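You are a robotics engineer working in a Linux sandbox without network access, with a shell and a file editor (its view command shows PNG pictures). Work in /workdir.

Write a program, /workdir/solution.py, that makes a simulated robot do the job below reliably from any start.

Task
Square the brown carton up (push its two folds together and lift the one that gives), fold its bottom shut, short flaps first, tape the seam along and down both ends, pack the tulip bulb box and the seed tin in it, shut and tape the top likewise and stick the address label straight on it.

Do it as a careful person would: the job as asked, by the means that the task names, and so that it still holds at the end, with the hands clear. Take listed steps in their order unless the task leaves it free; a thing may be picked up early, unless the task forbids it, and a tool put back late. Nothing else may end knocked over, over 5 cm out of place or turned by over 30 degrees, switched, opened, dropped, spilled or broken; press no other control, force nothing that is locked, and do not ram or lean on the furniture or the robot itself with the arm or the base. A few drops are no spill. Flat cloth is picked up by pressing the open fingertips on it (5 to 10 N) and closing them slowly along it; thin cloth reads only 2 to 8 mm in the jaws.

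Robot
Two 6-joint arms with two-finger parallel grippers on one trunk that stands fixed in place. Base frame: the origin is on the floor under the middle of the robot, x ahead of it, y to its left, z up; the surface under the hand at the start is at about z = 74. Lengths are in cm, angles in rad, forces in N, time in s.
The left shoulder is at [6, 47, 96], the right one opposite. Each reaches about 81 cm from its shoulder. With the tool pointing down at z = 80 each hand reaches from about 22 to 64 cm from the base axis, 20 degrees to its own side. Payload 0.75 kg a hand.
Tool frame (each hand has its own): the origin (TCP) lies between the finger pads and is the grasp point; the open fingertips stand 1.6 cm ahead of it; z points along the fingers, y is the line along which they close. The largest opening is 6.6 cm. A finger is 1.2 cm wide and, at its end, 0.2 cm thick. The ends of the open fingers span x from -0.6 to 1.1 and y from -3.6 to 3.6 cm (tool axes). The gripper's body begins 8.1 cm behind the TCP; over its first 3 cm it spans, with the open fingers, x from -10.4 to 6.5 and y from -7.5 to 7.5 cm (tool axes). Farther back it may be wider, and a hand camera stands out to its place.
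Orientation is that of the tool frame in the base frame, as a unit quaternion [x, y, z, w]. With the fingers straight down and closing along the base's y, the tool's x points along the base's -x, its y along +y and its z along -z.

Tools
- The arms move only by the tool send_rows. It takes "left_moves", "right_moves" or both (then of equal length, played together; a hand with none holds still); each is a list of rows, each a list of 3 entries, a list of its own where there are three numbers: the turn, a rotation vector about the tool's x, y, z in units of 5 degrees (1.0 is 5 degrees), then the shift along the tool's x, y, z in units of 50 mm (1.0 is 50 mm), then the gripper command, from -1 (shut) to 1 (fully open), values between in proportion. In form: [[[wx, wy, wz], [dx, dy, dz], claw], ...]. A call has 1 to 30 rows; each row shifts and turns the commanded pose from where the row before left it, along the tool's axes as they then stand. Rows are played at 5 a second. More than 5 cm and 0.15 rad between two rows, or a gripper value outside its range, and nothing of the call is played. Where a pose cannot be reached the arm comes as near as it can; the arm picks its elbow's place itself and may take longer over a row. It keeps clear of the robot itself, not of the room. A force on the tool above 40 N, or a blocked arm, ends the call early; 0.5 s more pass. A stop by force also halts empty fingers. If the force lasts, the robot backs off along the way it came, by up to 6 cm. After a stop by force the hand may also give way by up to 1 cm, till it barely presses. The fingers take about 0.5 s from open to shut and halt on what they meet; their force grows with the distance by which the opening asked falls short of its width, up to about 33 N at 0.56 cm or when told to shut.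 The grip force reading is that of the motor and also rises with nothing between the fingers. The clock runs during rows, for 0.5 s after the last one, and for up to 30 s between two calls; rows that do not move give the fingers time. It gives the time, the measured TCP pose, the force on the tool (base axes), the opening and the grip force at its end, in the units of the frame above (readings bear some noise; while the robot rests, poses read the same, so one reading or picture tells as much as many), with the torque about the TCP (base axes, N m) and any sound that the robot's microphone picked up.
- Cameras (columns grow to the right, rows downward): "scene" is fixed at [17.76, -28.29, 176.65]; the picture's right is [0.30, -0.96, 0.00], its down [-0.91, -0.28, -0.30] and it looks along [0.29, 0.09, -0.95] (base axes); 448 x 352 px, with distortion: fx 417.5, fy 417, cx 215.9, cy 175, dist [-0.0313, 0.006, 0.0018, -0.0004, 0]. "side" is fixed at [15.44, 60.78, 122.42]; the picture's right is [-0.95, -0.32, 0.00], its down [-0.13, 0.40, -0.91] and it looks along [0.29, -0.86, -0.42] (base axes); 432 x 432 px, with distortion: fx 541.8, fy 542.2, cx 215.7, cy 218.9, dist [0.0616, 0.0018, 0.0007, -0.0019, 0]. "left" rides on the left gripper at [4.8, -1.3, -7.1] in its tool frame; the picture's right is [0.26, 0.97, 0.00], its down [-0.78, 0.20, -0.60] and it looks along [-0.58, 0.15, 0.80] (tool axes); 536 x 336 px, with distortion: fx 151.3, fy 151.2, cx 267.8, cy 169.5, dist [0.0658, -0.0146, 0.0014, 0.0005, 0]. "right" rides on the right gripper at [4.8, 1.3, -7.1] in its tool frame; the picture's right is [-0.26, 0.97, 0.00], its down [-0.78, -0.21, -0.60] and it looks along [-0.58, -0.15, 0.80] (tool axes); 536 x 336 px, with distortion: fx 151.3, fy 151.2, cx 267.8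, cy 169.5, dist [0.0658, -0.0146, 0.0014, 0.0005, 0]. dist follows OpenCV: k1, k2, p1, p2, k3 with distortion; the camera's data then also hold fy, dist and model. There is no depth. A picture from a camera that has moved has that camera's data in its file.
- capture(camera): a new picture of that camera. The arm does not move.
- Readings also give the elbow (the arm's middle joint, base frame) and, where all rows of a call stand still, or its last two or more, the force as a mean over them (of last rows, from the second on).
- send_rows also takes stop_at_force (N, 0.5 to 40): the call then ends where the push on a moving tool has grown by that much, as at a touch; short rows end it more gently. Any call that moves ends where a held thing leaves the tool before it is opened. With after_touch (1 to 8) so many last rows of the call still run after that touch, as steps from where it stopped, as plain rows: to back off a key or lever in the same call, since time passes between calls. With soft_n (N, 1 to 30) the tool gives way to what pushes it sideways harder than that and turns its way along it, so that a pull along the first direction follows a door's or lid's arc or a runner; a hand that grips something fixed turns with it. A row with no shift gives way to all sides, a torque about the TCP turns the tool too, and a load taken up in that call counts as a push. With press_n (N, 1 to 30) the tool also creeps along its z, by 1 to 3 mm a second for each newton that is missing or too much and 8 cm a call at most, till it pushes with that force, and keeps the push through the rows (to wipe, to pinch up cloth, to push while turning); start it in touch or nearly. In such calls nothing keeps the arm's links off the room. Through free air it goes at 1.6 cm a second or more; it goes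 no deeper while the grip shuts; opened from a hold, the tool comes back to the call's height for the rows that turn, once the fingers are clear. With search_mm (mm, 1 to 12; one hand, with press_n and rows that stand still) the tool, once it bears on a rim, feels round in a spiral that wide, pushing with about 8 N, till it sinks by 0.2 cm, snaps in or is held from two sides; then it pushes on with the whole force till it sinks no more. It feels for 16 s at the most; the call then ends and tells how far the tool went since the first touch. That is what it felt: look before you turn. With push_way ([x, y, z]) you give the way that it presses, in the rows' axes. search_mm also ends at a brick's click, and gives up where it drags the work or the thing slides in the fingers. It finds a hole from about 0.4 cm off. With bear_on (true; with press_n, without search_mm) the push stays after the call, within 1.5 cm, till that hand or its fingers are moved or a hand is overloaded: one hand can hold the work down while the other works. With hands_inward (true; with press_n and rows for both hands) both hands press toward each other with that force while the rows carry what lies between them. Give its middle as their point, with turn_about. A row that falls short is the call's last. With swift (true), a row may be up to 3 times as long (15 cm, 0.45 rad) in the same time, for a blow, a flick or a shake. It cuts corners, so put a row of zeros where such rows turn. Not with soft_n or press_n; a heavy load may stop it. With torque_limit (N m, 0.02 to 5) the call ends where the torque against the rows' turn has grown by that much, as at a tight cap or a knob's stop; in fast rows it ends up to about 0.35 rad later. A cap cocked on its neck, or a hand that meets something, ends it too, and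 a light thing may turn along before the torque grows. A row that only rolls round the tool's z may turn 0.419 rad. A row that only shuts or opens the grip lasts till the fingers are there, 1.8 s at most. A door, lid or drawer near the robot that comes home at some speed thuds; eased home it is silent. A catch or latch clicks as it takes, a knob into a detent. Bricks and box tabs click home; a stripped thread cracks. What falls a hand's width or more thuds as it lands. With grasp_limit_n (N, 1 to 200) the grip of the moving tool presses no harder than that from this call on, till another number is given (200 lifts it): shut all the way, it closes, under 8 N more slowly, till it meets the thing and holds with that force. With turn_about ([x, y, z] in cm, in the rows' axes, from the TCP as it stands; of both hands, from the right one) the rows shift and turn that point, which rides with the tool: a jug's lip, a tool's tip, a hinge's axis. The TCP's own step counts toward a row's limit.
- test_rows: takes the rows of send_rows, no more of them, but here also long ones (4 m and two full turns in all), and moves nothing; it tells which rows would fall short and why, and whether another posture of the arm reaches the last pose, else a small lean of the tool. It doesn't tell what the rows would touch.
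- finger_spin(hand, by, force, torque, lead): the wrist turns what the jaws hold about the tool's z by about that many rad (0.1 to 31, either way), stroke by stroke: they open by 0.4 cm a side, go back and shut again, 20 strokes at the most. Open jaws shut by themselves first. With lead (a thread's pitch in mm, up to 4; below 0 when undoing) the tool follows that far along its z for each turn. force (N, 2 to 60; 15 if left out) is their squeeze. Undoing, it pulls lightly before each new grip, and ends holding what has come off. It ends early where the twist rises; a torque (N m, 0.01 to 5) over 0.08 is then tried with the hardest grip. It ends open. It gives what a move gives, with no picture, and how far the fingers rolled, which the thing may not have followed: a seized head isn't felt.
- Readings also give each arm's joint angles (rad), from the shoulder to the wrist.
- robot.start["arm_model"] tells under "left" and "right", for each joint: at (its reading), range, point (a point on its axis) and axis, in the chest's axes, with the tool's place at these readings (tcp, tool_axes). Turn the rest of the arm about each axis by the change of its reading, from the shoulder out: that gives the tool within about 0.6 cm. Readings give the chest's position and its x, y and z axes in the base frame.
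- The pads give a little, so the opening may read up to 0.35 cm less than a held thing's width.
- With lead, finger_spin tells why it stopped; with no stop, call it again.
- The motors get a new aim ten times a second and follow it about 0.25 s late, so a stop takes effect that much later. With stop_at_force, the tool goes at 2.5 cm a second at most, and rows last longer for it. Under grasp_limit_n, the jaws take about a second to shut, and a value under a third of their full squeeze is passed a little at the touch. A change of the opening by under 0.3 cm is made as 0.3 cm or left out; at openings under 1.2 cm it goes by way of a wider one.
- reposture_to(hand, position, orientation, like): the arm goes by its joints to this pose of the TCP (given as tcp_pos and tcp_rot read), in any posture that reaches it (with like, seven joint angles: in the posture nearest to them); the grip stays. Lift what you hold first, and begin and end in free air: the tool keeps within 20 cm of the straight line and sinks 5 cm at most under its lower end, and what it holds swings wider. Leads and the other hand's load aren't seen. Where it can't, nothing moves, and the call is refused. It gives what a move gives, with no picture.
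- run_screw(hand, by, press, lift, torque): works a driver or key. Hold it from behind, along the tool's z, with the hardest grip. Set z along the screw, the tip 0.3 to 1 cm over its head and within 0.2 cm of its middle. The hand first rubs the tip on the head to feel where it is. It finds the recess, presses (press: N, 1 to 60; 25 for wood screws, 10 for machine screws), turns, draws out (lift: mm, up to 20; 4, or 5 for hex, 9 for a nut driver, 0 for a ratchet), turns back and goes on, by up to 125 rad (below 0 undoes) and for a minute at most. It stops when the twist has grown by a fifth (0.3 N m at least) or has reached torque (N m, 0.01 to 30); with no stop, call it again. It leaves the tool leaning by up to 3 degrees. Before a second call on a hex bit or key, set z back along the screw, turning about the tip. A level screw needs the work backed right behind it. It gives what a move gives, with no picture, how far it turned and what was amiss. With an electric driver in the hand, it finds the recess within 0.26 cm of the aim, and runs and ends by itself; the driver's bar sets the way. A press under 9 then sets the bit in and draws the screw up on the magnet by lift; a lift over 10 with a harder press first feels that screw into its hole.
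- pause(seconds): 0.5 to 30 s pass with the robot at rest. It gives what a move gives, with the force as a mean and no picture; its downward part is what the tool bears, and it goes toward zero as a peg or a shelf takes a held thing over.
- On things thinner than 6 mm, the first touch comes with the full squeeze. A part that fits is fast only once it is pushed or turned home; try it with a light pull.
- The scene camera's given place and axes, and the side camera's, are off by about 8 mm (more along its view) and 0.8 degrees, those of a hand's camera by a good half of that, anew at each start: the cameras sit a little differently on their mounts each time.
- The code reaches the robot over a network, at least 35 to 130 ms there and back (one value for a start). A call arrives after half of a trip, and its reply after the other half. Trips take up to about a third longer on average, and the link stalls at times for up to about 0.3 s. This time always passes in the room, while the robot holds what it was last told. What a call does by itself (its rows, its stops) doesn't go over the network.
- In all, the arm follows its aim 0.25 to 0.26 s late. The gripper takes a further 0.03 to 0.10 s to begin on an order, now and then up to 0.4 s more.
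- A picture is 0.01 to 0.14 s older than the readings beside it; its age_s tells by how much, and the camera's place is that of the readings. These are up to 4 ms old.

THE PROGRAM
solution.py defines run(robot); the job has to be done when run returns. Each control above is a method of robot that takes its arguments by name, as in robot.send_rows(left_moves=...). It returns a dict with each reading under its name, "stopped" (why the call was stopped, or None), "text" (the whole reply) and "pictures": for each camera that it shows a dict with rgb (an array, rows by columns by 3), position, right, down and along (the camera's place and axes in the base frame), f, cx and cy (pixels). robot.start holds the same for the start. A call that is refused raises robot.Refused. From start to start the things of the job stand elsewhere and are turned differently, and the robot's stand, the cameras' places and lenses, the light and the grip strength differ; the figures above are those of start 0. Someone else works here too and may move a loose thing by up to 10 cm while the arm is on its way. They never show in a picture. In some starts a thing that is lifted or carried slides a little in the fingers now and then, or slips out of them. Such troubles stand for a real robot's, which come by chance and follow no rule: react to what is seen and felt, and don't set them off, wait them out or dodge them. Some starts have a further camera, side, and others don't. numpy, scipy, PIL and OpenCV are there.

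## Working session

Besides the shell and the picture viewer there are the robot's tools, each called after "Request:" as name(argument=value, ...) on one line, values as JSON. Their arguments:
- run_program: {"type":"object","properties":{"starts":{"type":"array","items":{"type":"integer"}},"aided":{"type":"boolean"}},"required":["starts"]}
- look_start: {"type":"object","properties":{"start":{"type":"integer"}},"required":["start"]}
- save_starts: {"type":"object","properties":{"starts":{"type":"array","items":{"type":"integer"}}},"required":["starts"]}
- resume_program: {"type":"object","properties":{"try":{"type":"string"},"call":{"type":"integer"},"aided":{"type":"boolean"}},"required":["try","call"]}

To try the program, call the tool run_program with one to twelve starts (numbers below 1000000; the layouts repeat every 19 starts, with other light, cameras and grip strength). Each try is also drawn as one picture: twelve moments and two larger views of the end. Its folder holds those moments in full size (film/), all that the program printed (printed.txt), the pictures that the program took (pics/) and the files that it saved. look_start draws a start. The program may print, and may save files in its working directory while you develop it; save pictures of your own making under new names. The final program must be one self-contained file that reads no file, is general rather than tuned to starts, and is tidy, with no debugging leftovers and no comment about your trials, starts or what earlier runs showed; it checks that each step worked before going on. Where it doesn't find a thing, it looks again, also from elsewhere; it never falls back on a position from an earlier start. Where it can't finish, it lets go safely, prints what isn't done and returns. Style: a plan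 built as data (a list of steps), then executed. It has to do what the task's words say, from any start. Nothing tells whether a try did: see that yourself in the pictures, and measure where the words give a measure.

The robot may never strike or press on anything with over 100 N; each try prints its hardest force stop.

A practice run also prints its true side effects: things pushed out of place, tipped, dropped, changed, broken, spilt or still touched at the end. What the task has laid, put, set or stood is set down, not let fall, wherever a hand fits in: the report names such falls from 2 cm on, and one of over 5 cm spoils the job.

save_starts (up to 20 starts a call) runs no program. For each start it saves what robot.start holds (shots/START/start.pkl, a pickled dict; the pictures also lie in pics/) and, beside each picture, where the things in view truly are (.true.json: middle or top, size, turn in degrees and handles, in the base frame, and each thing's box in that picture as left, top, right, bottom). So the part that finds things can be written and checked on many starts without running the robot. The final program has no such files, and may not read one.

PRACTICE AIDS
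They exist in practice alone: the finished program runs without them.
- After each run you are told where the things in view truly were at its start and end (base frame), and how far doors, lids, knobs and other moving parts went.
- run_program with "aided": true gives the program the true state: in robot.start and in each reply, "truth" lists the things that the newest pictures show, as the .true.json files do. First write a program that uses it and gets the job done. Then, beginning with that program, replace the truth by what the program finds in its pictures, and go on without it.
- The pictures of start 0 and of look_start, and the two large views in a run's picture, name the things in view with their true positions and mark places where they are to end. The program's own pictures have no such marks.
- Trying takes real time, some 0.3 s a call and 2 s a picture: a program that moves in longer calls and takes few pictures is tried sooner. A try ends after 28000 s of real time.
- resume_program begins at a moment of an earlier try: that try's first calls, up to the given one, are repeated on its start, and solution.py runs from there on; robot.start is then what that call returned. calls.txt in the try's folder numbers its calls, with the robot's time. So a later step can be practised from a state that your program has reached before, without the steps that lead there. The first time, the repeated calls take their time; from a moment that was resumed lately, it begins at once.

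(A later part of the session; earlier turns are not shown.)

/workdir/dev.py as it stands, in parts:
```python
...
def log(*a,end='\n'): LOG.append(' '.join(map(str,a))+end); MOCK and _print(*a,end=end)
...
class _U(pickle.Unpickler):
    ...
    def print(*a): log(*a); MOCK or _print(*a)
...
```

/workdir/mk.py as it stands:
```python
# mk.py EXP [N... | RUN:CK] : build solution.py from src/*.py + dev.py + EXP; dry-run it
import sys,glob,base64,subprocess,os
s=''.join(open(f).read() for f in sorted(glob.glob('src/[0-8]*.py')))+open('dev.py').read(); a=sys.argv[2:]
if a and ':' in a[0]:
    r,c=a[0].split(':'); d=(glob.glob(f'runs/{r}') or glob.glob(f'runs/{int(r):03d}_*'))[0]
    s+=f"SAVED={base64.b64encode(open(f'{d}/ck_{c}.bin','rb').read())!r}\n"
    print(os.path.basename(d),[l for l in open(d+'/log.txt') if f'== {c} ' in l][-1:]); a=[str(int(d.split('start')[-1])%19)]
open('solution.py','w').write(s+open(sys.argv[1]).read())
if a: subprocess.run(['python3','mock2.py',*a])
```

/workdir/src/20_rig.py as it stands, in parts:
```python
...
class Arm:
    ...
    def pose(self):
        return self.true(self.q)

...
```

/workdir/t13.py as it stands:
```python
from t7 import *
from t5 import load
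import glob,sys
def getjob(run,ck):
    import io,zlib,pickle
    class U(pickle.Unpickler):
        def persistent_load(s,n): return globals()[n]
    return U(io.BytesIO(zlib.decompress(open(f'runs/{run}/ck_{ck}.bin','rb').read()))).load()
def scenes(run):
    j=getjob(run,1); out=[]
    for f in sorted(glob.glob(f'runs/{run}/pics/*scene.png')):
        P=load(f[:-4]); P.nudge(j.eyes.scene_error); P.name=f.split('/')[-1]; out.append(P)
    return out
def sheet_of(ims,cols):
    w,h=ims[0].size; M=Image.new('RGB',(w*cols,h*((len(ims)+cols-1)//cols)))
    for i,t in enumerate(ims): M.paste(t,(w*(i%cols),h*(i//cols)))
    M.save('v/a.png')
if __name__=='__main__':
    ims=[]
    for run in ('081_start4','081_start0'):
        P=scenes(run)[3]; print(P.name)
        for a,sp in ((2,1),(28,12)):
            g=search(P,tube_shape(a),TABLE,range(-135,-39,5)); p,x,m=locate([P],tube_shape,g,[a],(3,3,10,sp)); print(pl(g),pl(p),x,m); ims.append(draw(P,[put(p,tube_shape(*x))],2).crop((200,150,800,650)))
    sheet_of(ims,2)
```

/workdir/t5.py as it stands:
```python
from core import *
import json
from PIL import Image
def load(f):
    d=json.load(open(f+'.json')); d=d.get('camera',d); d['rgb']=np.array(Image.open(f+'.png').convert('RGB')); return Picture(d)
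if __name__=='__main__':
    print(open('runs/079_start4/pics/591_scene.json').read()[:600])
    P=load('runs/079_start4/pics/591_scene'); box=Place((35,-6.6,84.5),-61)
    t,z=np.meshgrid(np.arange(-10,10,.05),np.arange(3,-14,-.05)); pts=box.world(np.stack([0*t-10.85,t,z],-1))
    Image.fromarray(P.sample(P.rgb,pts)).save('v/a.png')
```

```bash
cd /workdir && cat > lg.sh <<'E'
#!/bin/bash
# lg.sh RUNDIR first [last] : log of steps first..last
awk -v a="$2" -v b="${3:-99}" '/## [0-9]+ /{match($0,/## [0-9]+/); n=substr($0,RSTART+3,RLENGTH-3)+0} n>=a&&n<=b' runs/$1*/log.txt | sed 's/brown carton//; s/  */ /g; s/; the commanded pose.*//' | awk '$0!=p{print}{p=$0}' | cut -c1-${W:-190}
E
chmod +x lg.sh; ./lg.sh 082_start0 4; ./lg.sh 082_start13 1 1 | grep places;  ./lg.sh 082_start13 4
```

```text
## 4 slide the flat carton to where there is room
 see lying carton (44.2,-11.4,-94) [2.] m=0.99 #103 | front err [0.4 0.6] 0.7
 see lying carton (40.6,-10.2,-94) [2.6] m=0.98 #115 | front err [0.3 0.6] 0.9
== 5 call 115 t 171
## 5 push the folds together and lift one
 see lying carton (40.6,-10.2,-94) [2.6] m=0.98 #115 | front err [0.3 0.6] 0.9
 [ 124 ["stopped in row 4 (left hand): the force on the tool changed by as much as was asked
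 [ 126 ["stopped in row 8 (right hand): the force on the tool changed by as much as was asked
 floor -0.0 -0.0
 l tip [40.6 -8.9 74. ] err [0.96 0.3 0.29] [-1.2 0.2 1.1] F [ 4. 24. 2.] w 0.0
 r tip [ 38.1 -45.9 74.1] err [0.72 0.87 0.3 ] [ 2.4 -1.1 -3.1] F [ -1. -26. -2.] w 0.0
 l tip [40.6 -8.9 74. ] err [0.96 0.33 0.32] [-1.3 0.5 1. ] F [-5. 34. 1.] w 0.0
 r tip [ 38.1 -45.9 75.8] err [1.45 1.06 0.98] [ 3.4 -2.8 -3.4] F [ 1. -23. 1.] w 0.0
 l tip [40.7 -8.9 74. ] err [0.79 0.13 0.07] [-1.4 -0. 1.1] F [ 8. 1. -0.] w 0.0
 r tip [ 38.2 -43.5 82.2] err [0.69 1.52 0.96] [ 3.2 -1.9 -1.8] F [ 0. -7. -1.] w 0.0
 l tip [40.7 -8.9 74. ] err [-0.17 -0.13 0.09] [ 0.1 -1.6 -1.1] F [ 4. -3. -4.] w 0.0
 r tip [ 38.8 -36.2 87.8] err [0.25 1.14 1.03] [ 2.6 -1.5 -0.7] F [-1. -3. -1.] w 0.0
 see lying carton (40.6,-9.7,-95) [23.3] m=0.99 #139 | front err [0.3 0.6] 0.4
== 6 call 139 t 215
## 6 square the carton up
 see lying carton (40.6,-9.7,-95) [23.3] m=0.99 #139 | front err [0.3 0.6] 0.4
 see lying carton (41.2,6.1,-94) [31.] m=0.99 #159 | front err [0.2 0.6] 0.3
Trouble with 'square the carton up': the carton is not square
 see lying carton (41.2,6.1,-94) [31.] m=0.99 #163 | front err [0.2 0.6] 0.3
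 [ 169 ['stops so far: 1, the hardest at 45 N', 'stopped in row 2 (left hand): the force on the tool passed its limit at 45 N (the readings are from after the stop)
Trouble with 'square the carton up': stopped in row 2 (left hand): the force on the tool passed its limit at 45 N (the readings are from after the stop)
 [ 170 ['stops so far: 1, the hardest at 45 N'] ]
 [ 171 ['stops so far: 1, the hardest at 45 N'] ]
 [ 172 ['stops so far: 1, the hardest at 45 N'] ]
 [ 173 ['stops so far: 1, the hardest at 45 N'] ]
GAVE UP at 6
 places {'flat': '(30.0,-12.0,-72)', 'on flaps': '(32.4,-15.1,-71)', 'upright': '(30.8,-8.7,-78)'} from (33.5,-11.1,-90) leaflet [('(70.9,-38.8,90)', array([26., 14., 2.]))]
## 4 slide the flat carton to where there is room
 see lying carton (33.5,-11.1,-90) [1.1] m=0.64 #94 | c=[ 30. -29.3 74.6] yaw=-90 ez=0.00 a=[1. 0. 0.]
 see lying carton (30.7,-11.7,-82) [1.] m=0.80 #109 | c=[ 32.8 -29.9 74.6] yaw=-83 ez=0.00 a=[0.99 0.13 0. ]
Trouble with 'slide the flat carton to where there is room': the flat carton did not come along
 see lying carton (30.7,-11.8,-82) [1.] m=0.81 #113 | c=[ 32.8 -29.9 74.6] yaw=-83 ez=0.00 a=[0.99 0.13 0. ]
 see lying carton (31.2,-12.0,-76) [0.4] m=0.91 #128 | c=[ 34.9 -29.7 74.6] yaw=-77 ez=0.00 a=[0.98 0.22 0. ]
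== 5 call 128 t 200
## 5 push the folds together and lift one
 see lying carton (31.2,-12.0,-76) [0.4] m=0.91 #128 | c=[ 34.9 -29.7 74.6] yaw=-77 ez=0.00 a=[0.98 0.22 0. ]
 [ 135 ["stopped in row 8 (left hand): the force on the tool changed by as much as was asked
 [ 137 ["stopped in row 9 (right hand): the force on the tool changed by as much as was asked
 floor -0.1 -0.1
 l tip [ 31.1 -11.2 73.9] err [-0.03 0.03 0.02] [ 0.3 0.2 -0.3] F [-6. 26. 3.] w 0.0
 r tip [ 39.8 -47.2 74. ] err [0.05 0.67 0.7 ] [ 2.2 -0.3 -2.8] F [ 6. -25. -2.] w 0.0
 l tip [ 31.1 -11.2 73.9] err [ 0. -0.03 0.01] [ 0. 0.2 -0.1] F [-6. 23. 1.] w 0.0
 r tip [ 39.8 -47.2 75.8] err [0.79 1.1 1.25] [ 3.2 -1.5 -3.7] F [ 3. -24. 3.] w 0.0
 l tip [ 31.1 -11.2 73.9] err [-0.02 -0. 0.1 ] [0.1 0.4 0.1] F [-3. 10. -1.] w 0.0
 r tip [ 39.3 -44.9 82.2] err [0.55 1.4 1. ] [ 2.8 -1. -2.1] F [ 2. -6. -1.] w 0.0
 l tip [ 31.1 -11.2 73.9] err [-0.12 0.02 -0.02] [ 0.4 0.2 -0.6] F [ 3. -2. -3.] w 0.0
 r tip [ 37.5 -37.8 87.8] err [0.06 1.22 0.7 ] [ 2.2 -0.3 -0.9] F [ 1. -2. -2.] w 0.0
 see lying carton (31.3,-11.4,-76) [18.5] m=0.82 #150 | c=[ 34.8 -28.8 77.1] yaw=-78 ez=0.00 a=[0.98 0.21 0. ]
== 6 call 150 t 244
## 6 square the carton up
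 see lying carton (31.3,-11.4,-76) [18.5] m=0.82 #150 | c=[ 34.8 -28.8 77.1] yaw=-78 ez=0.00 a=[0.98 0.21 0. ]
 [ 164 ['stops so far: 1, the hardest at 46 N', 'stopped in row 15 (right hand): the force on the tool passed its limit at 46 N (the readings are from after the stop)
Trouble with 'square the carton up': stopped in row 15 (right hand): the force on the tool passed its limit at 46 N (the readings are from after the stop)
 [ 165 ['stops so far: 1, the hardest at 46 N'] ]
 [ 166 ['stops so far: 1, the hardest at 46 N'] ]
 [ 167 ['stops so far: 1, the hardest at 46 N'] ]
 [ 168 ['stops so far: 1, the hardest at 46 N'] ]
 [ 169 ['stops so far: 1, the hardest at 46 N'] ]
 see lying carton (34.0,-20.4,-73) [82.5] m=0.86 #170 | c=[ 36.9 -31.8 81.8] yaw=-74 ez=0.00 a=[0.96 0.28 0. ]
 [ 171 ['stops so far: 1, the hardest at 46 N'] ]
 [ 172 ['stops so far: 1, the hardest at 46 N'] ]
 [ 173 ['stops so far: 1, the hardest at 46 N'] ]
 [ 174 ['stops so far: 1, the hardest at 46 N'] ]
 [ 175 ['stops so far: 1, the hardest at 46 N'] ]
 [ 176 ['stops so far: 1, the hardest at 46 N'] ]
 [ 177 ['stops so far: 1, the hardest at 46 N'] ]
 [ 178 ['stops so far: 1, the hardest at 46 N'] ]
 [ 179 ['stops so far: 1, the hardest at 46 N'] ]
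 [ 180 ['stops so far: 1, the hardest at 46 N'] ]
 [ 181 ['stops so far: 1, the hardest at 46 N'] ]
 [ 182 ['stops so far: 2, the hardest at 55 N', 'stopped in row 15 (right hand): the force on the tool passed its limit at 55 N (the readings are from after the stop)
Trouble with 'square the carton up': stopped in row 15 (right hand): the force on the tool passed its limit at 55 N (the readings are from after the stop)
 [ 183 ['stops so far: 2, the hardest at 55 N'] ]
 [ 184 ['stops so far: 2, the hardest at 55 N'] ]
 [ 185 ['stops so far: 2, the hardest at 55 N'] ]
 [ 186 ['stops so far: 2, the hardest at 55 N'] ]
GAVE UP at 6
```

```bash
cd /workdir && ls runs/082_start0/film | tr '\n' ' '; python3 - <<'E'
from t13 import *
F=sorted(glob.glob('runs/082_start0/film/*.png')); print(Image.open(F[0]).size)
S=scenes('082_start13')
ims=[Image.open(f).convert('RGB').resize((448,336)) for f in F[8:11]]+[Image.fromarray(S[3].rgb).crop((0,0,448,336))]
sheet_of(ims,2)
E
```

```text
00_0s.png 01_21s.png 02_41s.png 03_67s.png 04_90s.png 05_117s.png 06_130s.png 07_160s.png 08_180s.png 09_215s.png 10_257s.png 11_282s.png (640, 400)
```

View /workdir/v/a.png

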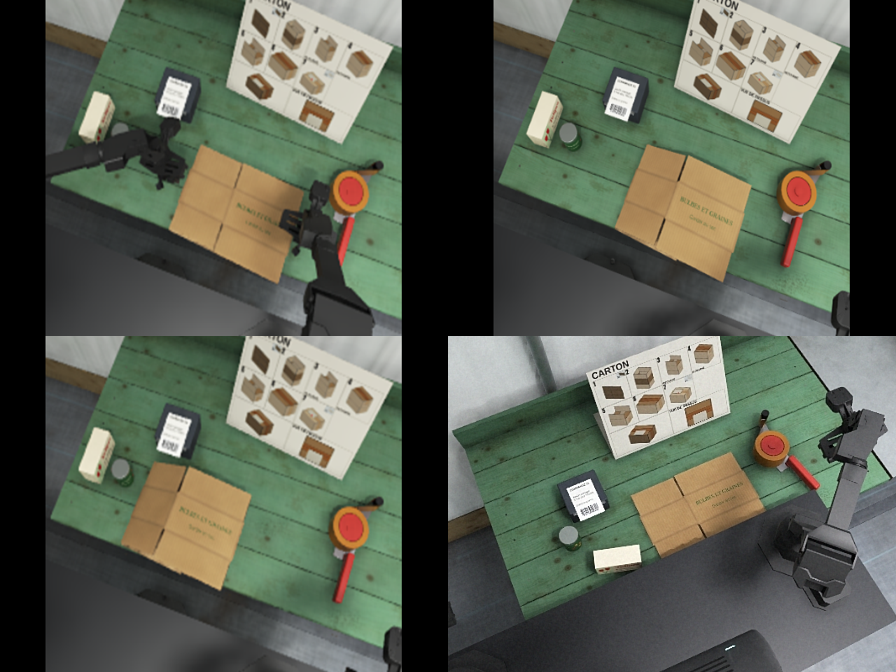

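```bash
cd /workdir; wc -l src/* dev.py mk.py
```

```text
  208 src/10_geometry.py
  237 src/20_rig.py
  253 src/30_camera.py
   90 src/35_fit.py
   96 src/40_things.py
  143 src/45_job.py
  161 src/55_square.py
  136 src/60_close.py
  120 src/65_tape.py
  149 src/70_pack.py
   72 src/75_label.py
  171 src/80_plan.py
  186 src/85_steps.py
  111 dev.py
    9 mk.py
 2142 total
```

```bash
cd /workdir; cat src/10_geometry.py src/20_rig.py
```

```text
"""Pack a carton with two soft arms: square it, shut and tape it, fill it, label it.

Lengths are in cm, forces in N; angles are in degrees wherever a pose is written down.
"""
import re
from collections import namedtuple
from functools import cached_property
from itertools import product

import cv2
import numpy as np
from scipy import ndimage
from scipy.optimize import least_squares
from scipy.spatial import ConvexHull
from scipy.spatial.transform import Rotation

# ---------------------------------------------------------------- geometry

X, Y, Z = np.eye(3)
rad, deg, norm = np.radians, np.degrees, np.linalg.norm
HANDS = ("left", "right")
TABLE = 74.0
FINGERTIP = 1.6  # how far the fingertips stand ahead of the TCP

Pose = namedtuple("Pose", "p R")


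class Trouble(Exception):
    """A step did not work."""


class Stopped(Trouble):
    """The robot ended a move early."""


def vec(*values):
    return np.array(values, float)


def unit(v):
    return np.asarray(v, float) / norm(v)


def skew(v):
    return np.cross(np.eye(3), v)


def rot(rotvec):
    return cv2.Rodrigues(np.asarray(rotvec, float))[0]


def rotvec(R):
    return Rotation.from_matrix(R).as_rotvec()


def turn(axis, degrees):
    return rot(rad(degrees) * axis)


def sin(degrees):
    return np.sin(rad(degrees))


def cos(degrees):
    return np.cos(rad(degrees))


def heading(azimuth):
    return vec(cos(azimuth), sin(azimuth), 0)


def azimuth(v):
    return deg(np.arctan2(v[1], v[0]))


def wrap(angle, period=360.0):
    return (angle + period / 2) % period - period / 2


def aim(az, pitch, roll=0.0):
    """Tool pointing along az, pitch below level; at roll 0 the jaws close level, bulky side up."""
    return turn(Z, az) @ turn(Y, 90 + pitch) @ turn(Z, roll)


def frame(z, x):
    z = unit(z)
    x = unit(x - z * (x @ z))
    return np.column_stack([x, np.cross(z, x), z])


def tip(p, R):
    """The TCP pose that puts the middle of the fingertips at p."""
    return Pose(p - FINGERTIP * R[:, 2], R)


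def tip_of(pose):
    return pose.p + FINGERTIP * pose.R[:, 2]


def shifted(pose, by):
    return Pose(pose.p + by, pose.R)


def between(a, b, s):
    return Pose(a.p + s * (b.p - a.p), a.R @ rot(s * rotvec(a.R.T @ b.R)))


def gap(a, b):
    """Distance (cm) and angle (rad) between two poses."""
    return norm(b.p - a.p), norm(rotvec(a.R.T @ b.R))


class Place:
    """A level frame: s runs along its yaw, t to the left of that, z up."""

    def __init__(self, p, yaw):
        self.p, self.yaw, self.R = vec(*p), yaw, turn(Z, yaw)

    def way(self, s=0, t=0, z=0):
        return self.R @ vec(s, t, z)

    def at(self, s=0, t=0, z=0):
        return self.p + self.way(s, t, z)

    def moved(self, s=0, t=0, z=0, yaw=0):
        return Place(self.at(s, t, z), self.yaw + yaw)

    def toward(self, other, share):
        return Place(self.p + share * (other.p - self.p), self.yaw + share * wrap(other.yaw - self.yaw))

    def local(self, points):
        return (points - self.p) @ self.R

    def world(self, points):
        return points @ self.R.T + self.p

    def pose(self, pose):
        return Pose(self.world(pose.p), self.R @ pose.R)

    def tool(self, s, t, z, az, pitch, roll=0):
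        """The TCP pose with the fingertips at a point of this frame, aimed in this frame."""
        return tip(self.at(s, t, z), aim(self.yaw + az, pitch, roll))


# ---------------------------------------------------------------- kinematics

SHOULDER = {"left": vec(6, 47, 96), "right": vec(6, -47, 96)}
JOINT_SIGN = {"left": vec(-1, 1, 1, -1, 1, -1), "right": np.ones(6)}
JOINT_LOW = vec(-3.054, -1.815, 0.35, -3.054, -1.832, -3.054)
JOINT_HIGH = vec(3.054, 1.221, 3.106, 3.054, 2.199, 3.054)
UPPER_ARM, FOREARM, HAND = vec(5.955, 0, 30), 30.0, 20.0
STIFFNESS = vec(43, 265, 227, 10.4, 37.1, 10.4)  # N m / rad
FRICTION = rad(vec(0.1, 0.75, 0.55, 0.2, 0.25, 0.2))  # how far a joint rests short of its aim
SAG = rad(vec(0, 0.9, 0.5, 0, 0, 0))


def chain(hand, q):
    """The tool's pose and each joint's point and axis."""
    p, R, joints = SHOULDER[hand], np.eye(3), []
    links = (0 * X, UPPER_ARM, FOREARM * X, 0 * X, 0 * X, HAND * X)
    for axis, angle, link in zip((Z, Y, Y, X, Y, X), q - vec(0, 0, np.pi / 2, 0, 0, 0), links):
        joints.append((p, R @ axis))
        R = R @ rot(angle * axis)
        p = p + R @ link
    return Pose(p, R @ turn(Y, 90)), joints


def forward(hand, q):
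    return chain(hand, q)[0]


def jacobian(hand, q):
    pose, joints = chain(hand, q)
    return np.column_stack([np.r_[skew(axis) @ (pose.p - p), axis] for p, axis in joints])


def postures(hand, pose):
    """Both sets of joint angles that give this pose, or nearly; none if it is well out of reach."""
    w = pose.p - HAND * pose.R[:, 2] - SHOULDER[hand]
    upper, bend, d = norm(UPPER_ARM), np.arctan2(UPPER_ARM[0], UPPER_ARM[2]), norm(w)
    if not 8 < d < upper + FOREARM + 1.5:
        return []
    d = min(d, upper + FOREARM - 1e-6)
    q0 = np.arctan2(w[1], w[0])
    q1 = np.arctan2(norm(w[:2]), w[2]) - np.arccos((upper**2 + d**2 - FOREARM**2) / (2 * upper * d)) - bend
    q2 = np.pi + bend - np.arccos((upper**2 + FOREARM**2 - d**2) / (2 * upper * FOREARM))
    M = (rot(q0 * Z) @ rot((q1 + q2 - np.pi / 2) * Y)).T @ pose.R @ turn(Y, -90)
    q3, q4, q5 = np.arctan2(M[1, 0], -M[2, 0]), np.arccos(np.clip(M[0, 0], -1, 1)), np.arctan2(M[0, 1], M[0, 2])
    flip = wrap(vec(q3, q5) + np.pi, 2 * np.pi)
    return [vec(q0, q1, q2, q3, q4, q5), vec(q0, q1, q2, flip[0], -q4, flip[1])]


def inverse(hand, pose, near):
    """The joint angles for this pose that follow on from near, or None."""
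    found = [near + wrap(q - near, 2 * np.pi) for q in postures(hand, pose)]
    return min(found, key=lambda q: np.abs(q - near).sum(), default=None)


def raised(hand, q, height=106):
    """The posture with the shoulder lifted till the hand is high above all things."""
    pose = forward(hand, q)
    lift = (height - tip_of(pose)[2]) / norm((pose.p - SHOULDER[hand])[:2])
    return q - vec(0, np.clip(lift, 0, min(0.7, q[1] - JOINT_LOW[1] - 0.1)), 0, 0, 0, 0)


def room(q):
    """How far (rad) the nearest joint limit is, or the straight wrist, where the arm loses an axis."""
    return -9.0 if q is None else min((q - JOINT_LOW).min(), (JOINT_HIGH - q).min(), abs(q[4]) - 0.1)


# ---------------------------------------------------------------- moving the arms

PARK = {"left": vec(-0.35, -0.85, 2.25, 0, 1.55, -0.35), "right": vec(-0.8, -0.75, 2.15, 0, 1.55, -0.8)}


class Arm:
    """One arm: what calibration found out about it, and what it was last told."""

    lever = np.zeros(3)  # where the push acts, in the tool's frame
    heft = np.zeros(3)  # weight times lever of what is held, in the tool's frame

    def __init__(self, hand, reading):
        self.hand = hand
        self.offset = np.zeros(6)  # true joint angles less their readings
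        self.base = np.zeros(3)  # shift of the whole arm
        self.mount = np.zeros(6)  # shift and turn of its camera, in the camera's axes
        self.grip = 1.0
        self.push = np.zeros(3)  # force that the tool is to exert
        self.adrift = True  # in a posture that straight moves may not get out of
        self.restart(reading)

    def restart(self, reading):
        """Take up from where the arm has come to rest."""
        self.read(reading)
        self.goal, self.sent = self.q.copy(), forward(self.hand, self.q)
        self.drag, self.trim = np.zeros(6), np.zeros(6)

    def read(self, reading):
        self.q = np.delete(reading[self.hand + "_joint angles"], 2) * JOINT_SIGN[self.hand]
        self.force = vec(*reading[self.hand + "_ft_force"])
        self.width = reading[self.hand + "_gripper_width"]

    def true(self, q):
        return shifted(forward(self.hand, q + self.offset), self.base)

    @property
    def pose(self):
        return self.true(self.q)

    @property
    def target(self):
        return self.true(self.goal)

    @property
    def parked(self):
        return np.abs(self.goal - PARK[self.hand]).max() < 0.05

    def solve(self, pose, near):
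        q = inverse(self.hand, shifted(pose, -self.base), near + self.offset)
        return None if q is None else q - self.offset

    def leeway(self, q, path):
        """The least room to the joint limits along a path begun in posture q."""
        least = room(q)
        for a, b in zip(path, path[1:]):
            count = int(max(vec(*gap(a, b)) / (3, 0.1))) + 1
            for i in range(1, count + 1):
                before, q = q, self.solve(between(a, b, i / count), q)
                if q is None:
                    return -9.0
                least = min(least, room(q), 0.6 - np.abs(q - before).max())
        return least

    def posture(self, path):
        """The leeway and joint angles of the best posture to begin a path in."""
        options = [q - self.offset for q in postures(self.hand, shifted(path[0], -self.base))]
        rated = [(self.leeway(q, path), q) for q in options]
        return max(rated, key=lambda r: min(r[0], 0.15) - 0.01 * np.abs(r[1] - self.goal).sum(), default=(-9.0, None))

    def order(self, goal):
        """The pose to command so that the joints get to goal, given friction and the push."""
        self.drag = np.clip(self.drag + (goal - self.goal) / FRICTION.clip(rad(0.2)), -1, 1)
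        self.goal = goal
        R = forward(self.hand, goal).R
        wrench = np.r_[self.push, skew(R @ self.lever) @ self.push + skew(R @ self.heft) @ Z]
        give = jacobian(self.hand, goal).T @ wrench / 100 / STIFFNESS
        q = goal - SAG + FRICTION * self.drag + self.trim + give
        return forward(self.hand, np.clip(q, JOINT_LOW + 0.005, JOINT_HIGH - 0.005))

    def row(self, pose, grip):
        before = self.sent
        self.sent = pose = between(before, pose, 1 / max(1, *vec(*gap(before, pose)) / (4.95, 0.149)))
        spin, shift = rotvec(before.R.T @ pose.R), before.R.T @ (pose.p - before.p)
        return [(spin / rad(5)).tolist(), (shift / 5).tolist(), float(np.clip(grip, -1, 1))]


class Rig:
    """Moves both arms through true poses."""

    def __init__(self, robot):
        self.robot = robot
        self.arms = {hand: Arm(hand, robot.start) for hand in HANDS}
        self.left, self.right = self.arms.values()
        self.heard, self.moves = "", 0

    def note(self, reading, hands):
        self.moves += 1
        self.heard += " ".join(re.findall(r"heard: (.*)", reading["text"])) + " "
        for arm in self.arms.values():
            arm.read(reading)
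        if reading["stopped"]:
            for hand in hands:
                self.arms[hand].restart(reading)
            raise Stopped(reading["stopped"])

    def send(self, orders, **options):
        """Command equally long lists of (pose, grip); take up again after a row that fell a little short."""
        done, count, misses = 0, min(map(len, orders.values())), 0
        while done < count:
            batch = {hand: orders[hand][done:done + 30] for hand in orders}
            moves = {hand + "_moves": [self.arms[hand].row(*order) for order in batch[hand]] for hand in batch}
            reading = self.robot.send_rows(**moves, **options)
            self.note(reading, batch)
            short = re.findall(r"(left|right) hand out of reach.*?row (\d+)", reading["text"])
            played = min([int(row) for _, row in short] + [30, count - done])
            for hand in batch if short else ():
                self.arms[hand].sent = batch[hand][played - 1][0]
            for hand, _ in short:
                self.arms[hand].sent, self.arms[hand].adrift = forward(hand, self.arms[hand].q), True
            done, misses = done + played, misses + bool(short)
            if misses > 4 or any(gap(self.arms[hand].sent, batch[hand][played - 1][0])[0] > 4 for hand, _ in short):
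                for arm in map(self.arms.get, batch):
                    arm.goal = arm.q.copy()
                raise Stopped(f"the {short[0][0]} hand fell short")

    def play(self, tracks, hold=0, push=None, grip=None, **options):
        """Play equally long lists of joint angles, changing over to the given pushes and grips on the way."""
        arms = [self.arms[hand] for hand in tracks]
        orders, count = {arm.hand: [(arm.sent, arm.grip)] for arm in arms}, len(tracks[arms[0].hand])
        for i in range(count):
            for arm in arms:
                arm.push = arm.push + ((push or {}).get(arm.hand, arm.push) - arm.push) / (count - i)
                arm.grip = arm.grip + ((grip or {}).get(arm.hand, arm.grip) - arm.grip) / (count - i)
            legs = [(orders[arm.hand][-1][0], arm.order(tracks[arm.hand][i])) for arm in arms]
            parts = int(max(max(vec(*gap(*leg)) / (4.9, 0.147)) for leg in legs)) + 1
            for arm, leg in zip(arms, legs):
                orders[arm.hand] += [(between(*leg, (k + 1) / parts), arm.grip) for k in range(parts)]
        self.send({hand: rows[1:] + rows[-1:] * hold for hand, rows in orders.items()}, **options)

    def move(self, step=3.0, swing=0.11, left=None, right=None, **options):
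        """Go straight through a pose or list of poses, by step cm and swing rad a row at most."""
        paths = {hand: [self.arms[hand].target] + ([path] if isinstance(path, Pose) else list(path))
                 for hand, path in zip(HANDS, (left, right)) if path is not None}
        tracks = {hand: [self.arms[hand].goal] for hand in paths}
        for i in range(min(map(len, paths.values())) - 1):
            count = int(max(max(vec(*gap(*path[i:i + 2])) / (step, swing)) for path in paths.values()) + 0.999)
            for hand, path in paths.items():
                for k in range(max(count, 1)):
                    q = self.arms[hand].solve(between(*path[i:i + 2], (k + 1) / max(count, 1)), tracks[hand][-1])
                    if room(q) < -0.16:
                        raise Trouble(f"the {hand} hand cannot reach {path[i + 1].p.round()}")
                    tracks[hand].append(q)
        self.play({hand: track[1:] for hand, track in tracks.items()}, **options)

    def swing(self, **goals):
        """Go by the joints to these angles."""
        tracks = {}
        for hand, q in goals.items():
            arm = self.arms[hand]
            arm.trim = np.zeros(6)
            if arm.adrift or q[4] * arm.goal[4] < 0:
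                self.reposture(arm, q)
            else:
                tracks[hand] = (arm.goal, q)
        if tracks:
            count = 1
            for hand, (a, b) in tracks.items():
                way = [forward(hand, q) for q in np.linspace(a, b, 9)]
                need = [8 * max(vec(*gap(*leg)) / (4.4, 0.135)) for leg in zip(way, way[1:])]
                count = max(count, int(max(*need, np.abs(b - a).max() / 0.2)) + 1)
            self.play({hand: np.linspace(a, b, count + 1)[1:] for hand, (a, b) in tracks.items()})

    def reposture(self, arm, q):
        arm.sent = arm.order(q)
        try:
            reading = self.robot.reposture_to(
                hand=arm.hand, position=arm.sent.p.tolist(),
                orientation=Rotation.from_matrix(arm.sent.R).as_quat().tolist(),
                like=np.insert(q * JOINT_SIGN[arm.hand], 2, 0).tolist())
        except self.robot.Refused as refusal:
            arm.restart(self.robot.pause(seconds=0.5))
            raise Trouble(f"the {arm.hand} arm cannot change its posture: {refusal}") from None
        arm.adrift = False
        self.note(reading, [arm.hand])

    def fly(self, **paths):
        """Go by the joints to the first pose of each path, in a posture that can follow the rest."""
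        goals = {}
        for hand, path in paths.items():
            path = [path] if isinstance(path, Pose) else list(path)
            leeway, goals[hand] = self.arms[hand].posture(path)
            if leeway < -0.16:
                raise Trouble(f"the {hand} hand cannot work at {path[0].p.round()}")
        self.vault(**goals)

    def vault(self, **goals):
        """Go to these joint angles by way of a safe height."""
        for stage in ({hand: raised(hand, self.arms[hand].goal) for hand in goals},
                      {hand: raised(hand, q) for hand, q in goals.items()}, goals):
            self.swing(**{hand: q for hand, q in stage.items() if np.abs(q - self.arms[hand].goal).max() > 0.03})

    def park(self, *hands):
        self.vault(**{hand: PARK[hand] for hand in hands or HANDS})

    def touch(self, hand, goal, force=5):
        """Feel the way toward goal; tell whether the tool met something."""
        try:
            self.move(step=0.25, stop_at_force=force, **{hand: goal})
        except Stopped:
            return True
        return False

    def stay(self, *hands, rows=1, **options):
        self.play({hand: [self.arms[hand].goal] * rows for hand in hands}, **options)

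    def press(self, rows=2, **pushes):
        self.stay(*pushes, rows=rows, push=pushes)

    def jaws(self, rows=3, limit=None, **grips):
        for hand, grip in grips.items():
            self.arms[hand].grip = grip
        self.stay(*grips, rows=rows, **({} if limit is None else {"grasp_limit_n": limit}))

    def settle(self, *hands, within=0.15, tries=3):
        """In free air, take out what friction has left of the last move."""
        for _ in range(tries):
            off = [hand for hand in hands if gap(self.arms[hand].pose, self.arms[hand].target)[0] > within]
            if not off:
                return
            for arm in map(self.arms.get, off):
                error = arm.goal - arm.q
                way = np.where(np.abs(error) > rad(0.08), np.sign(error), 0)
                arm.drag = np.where(way != 0, way, arm.drag)
                arm.trim = np.clip(arm.trim + 0.8 * error * np.abs(way), -rad(1.5), rad(1.5))
            self.stay(*off, rows=2)
```

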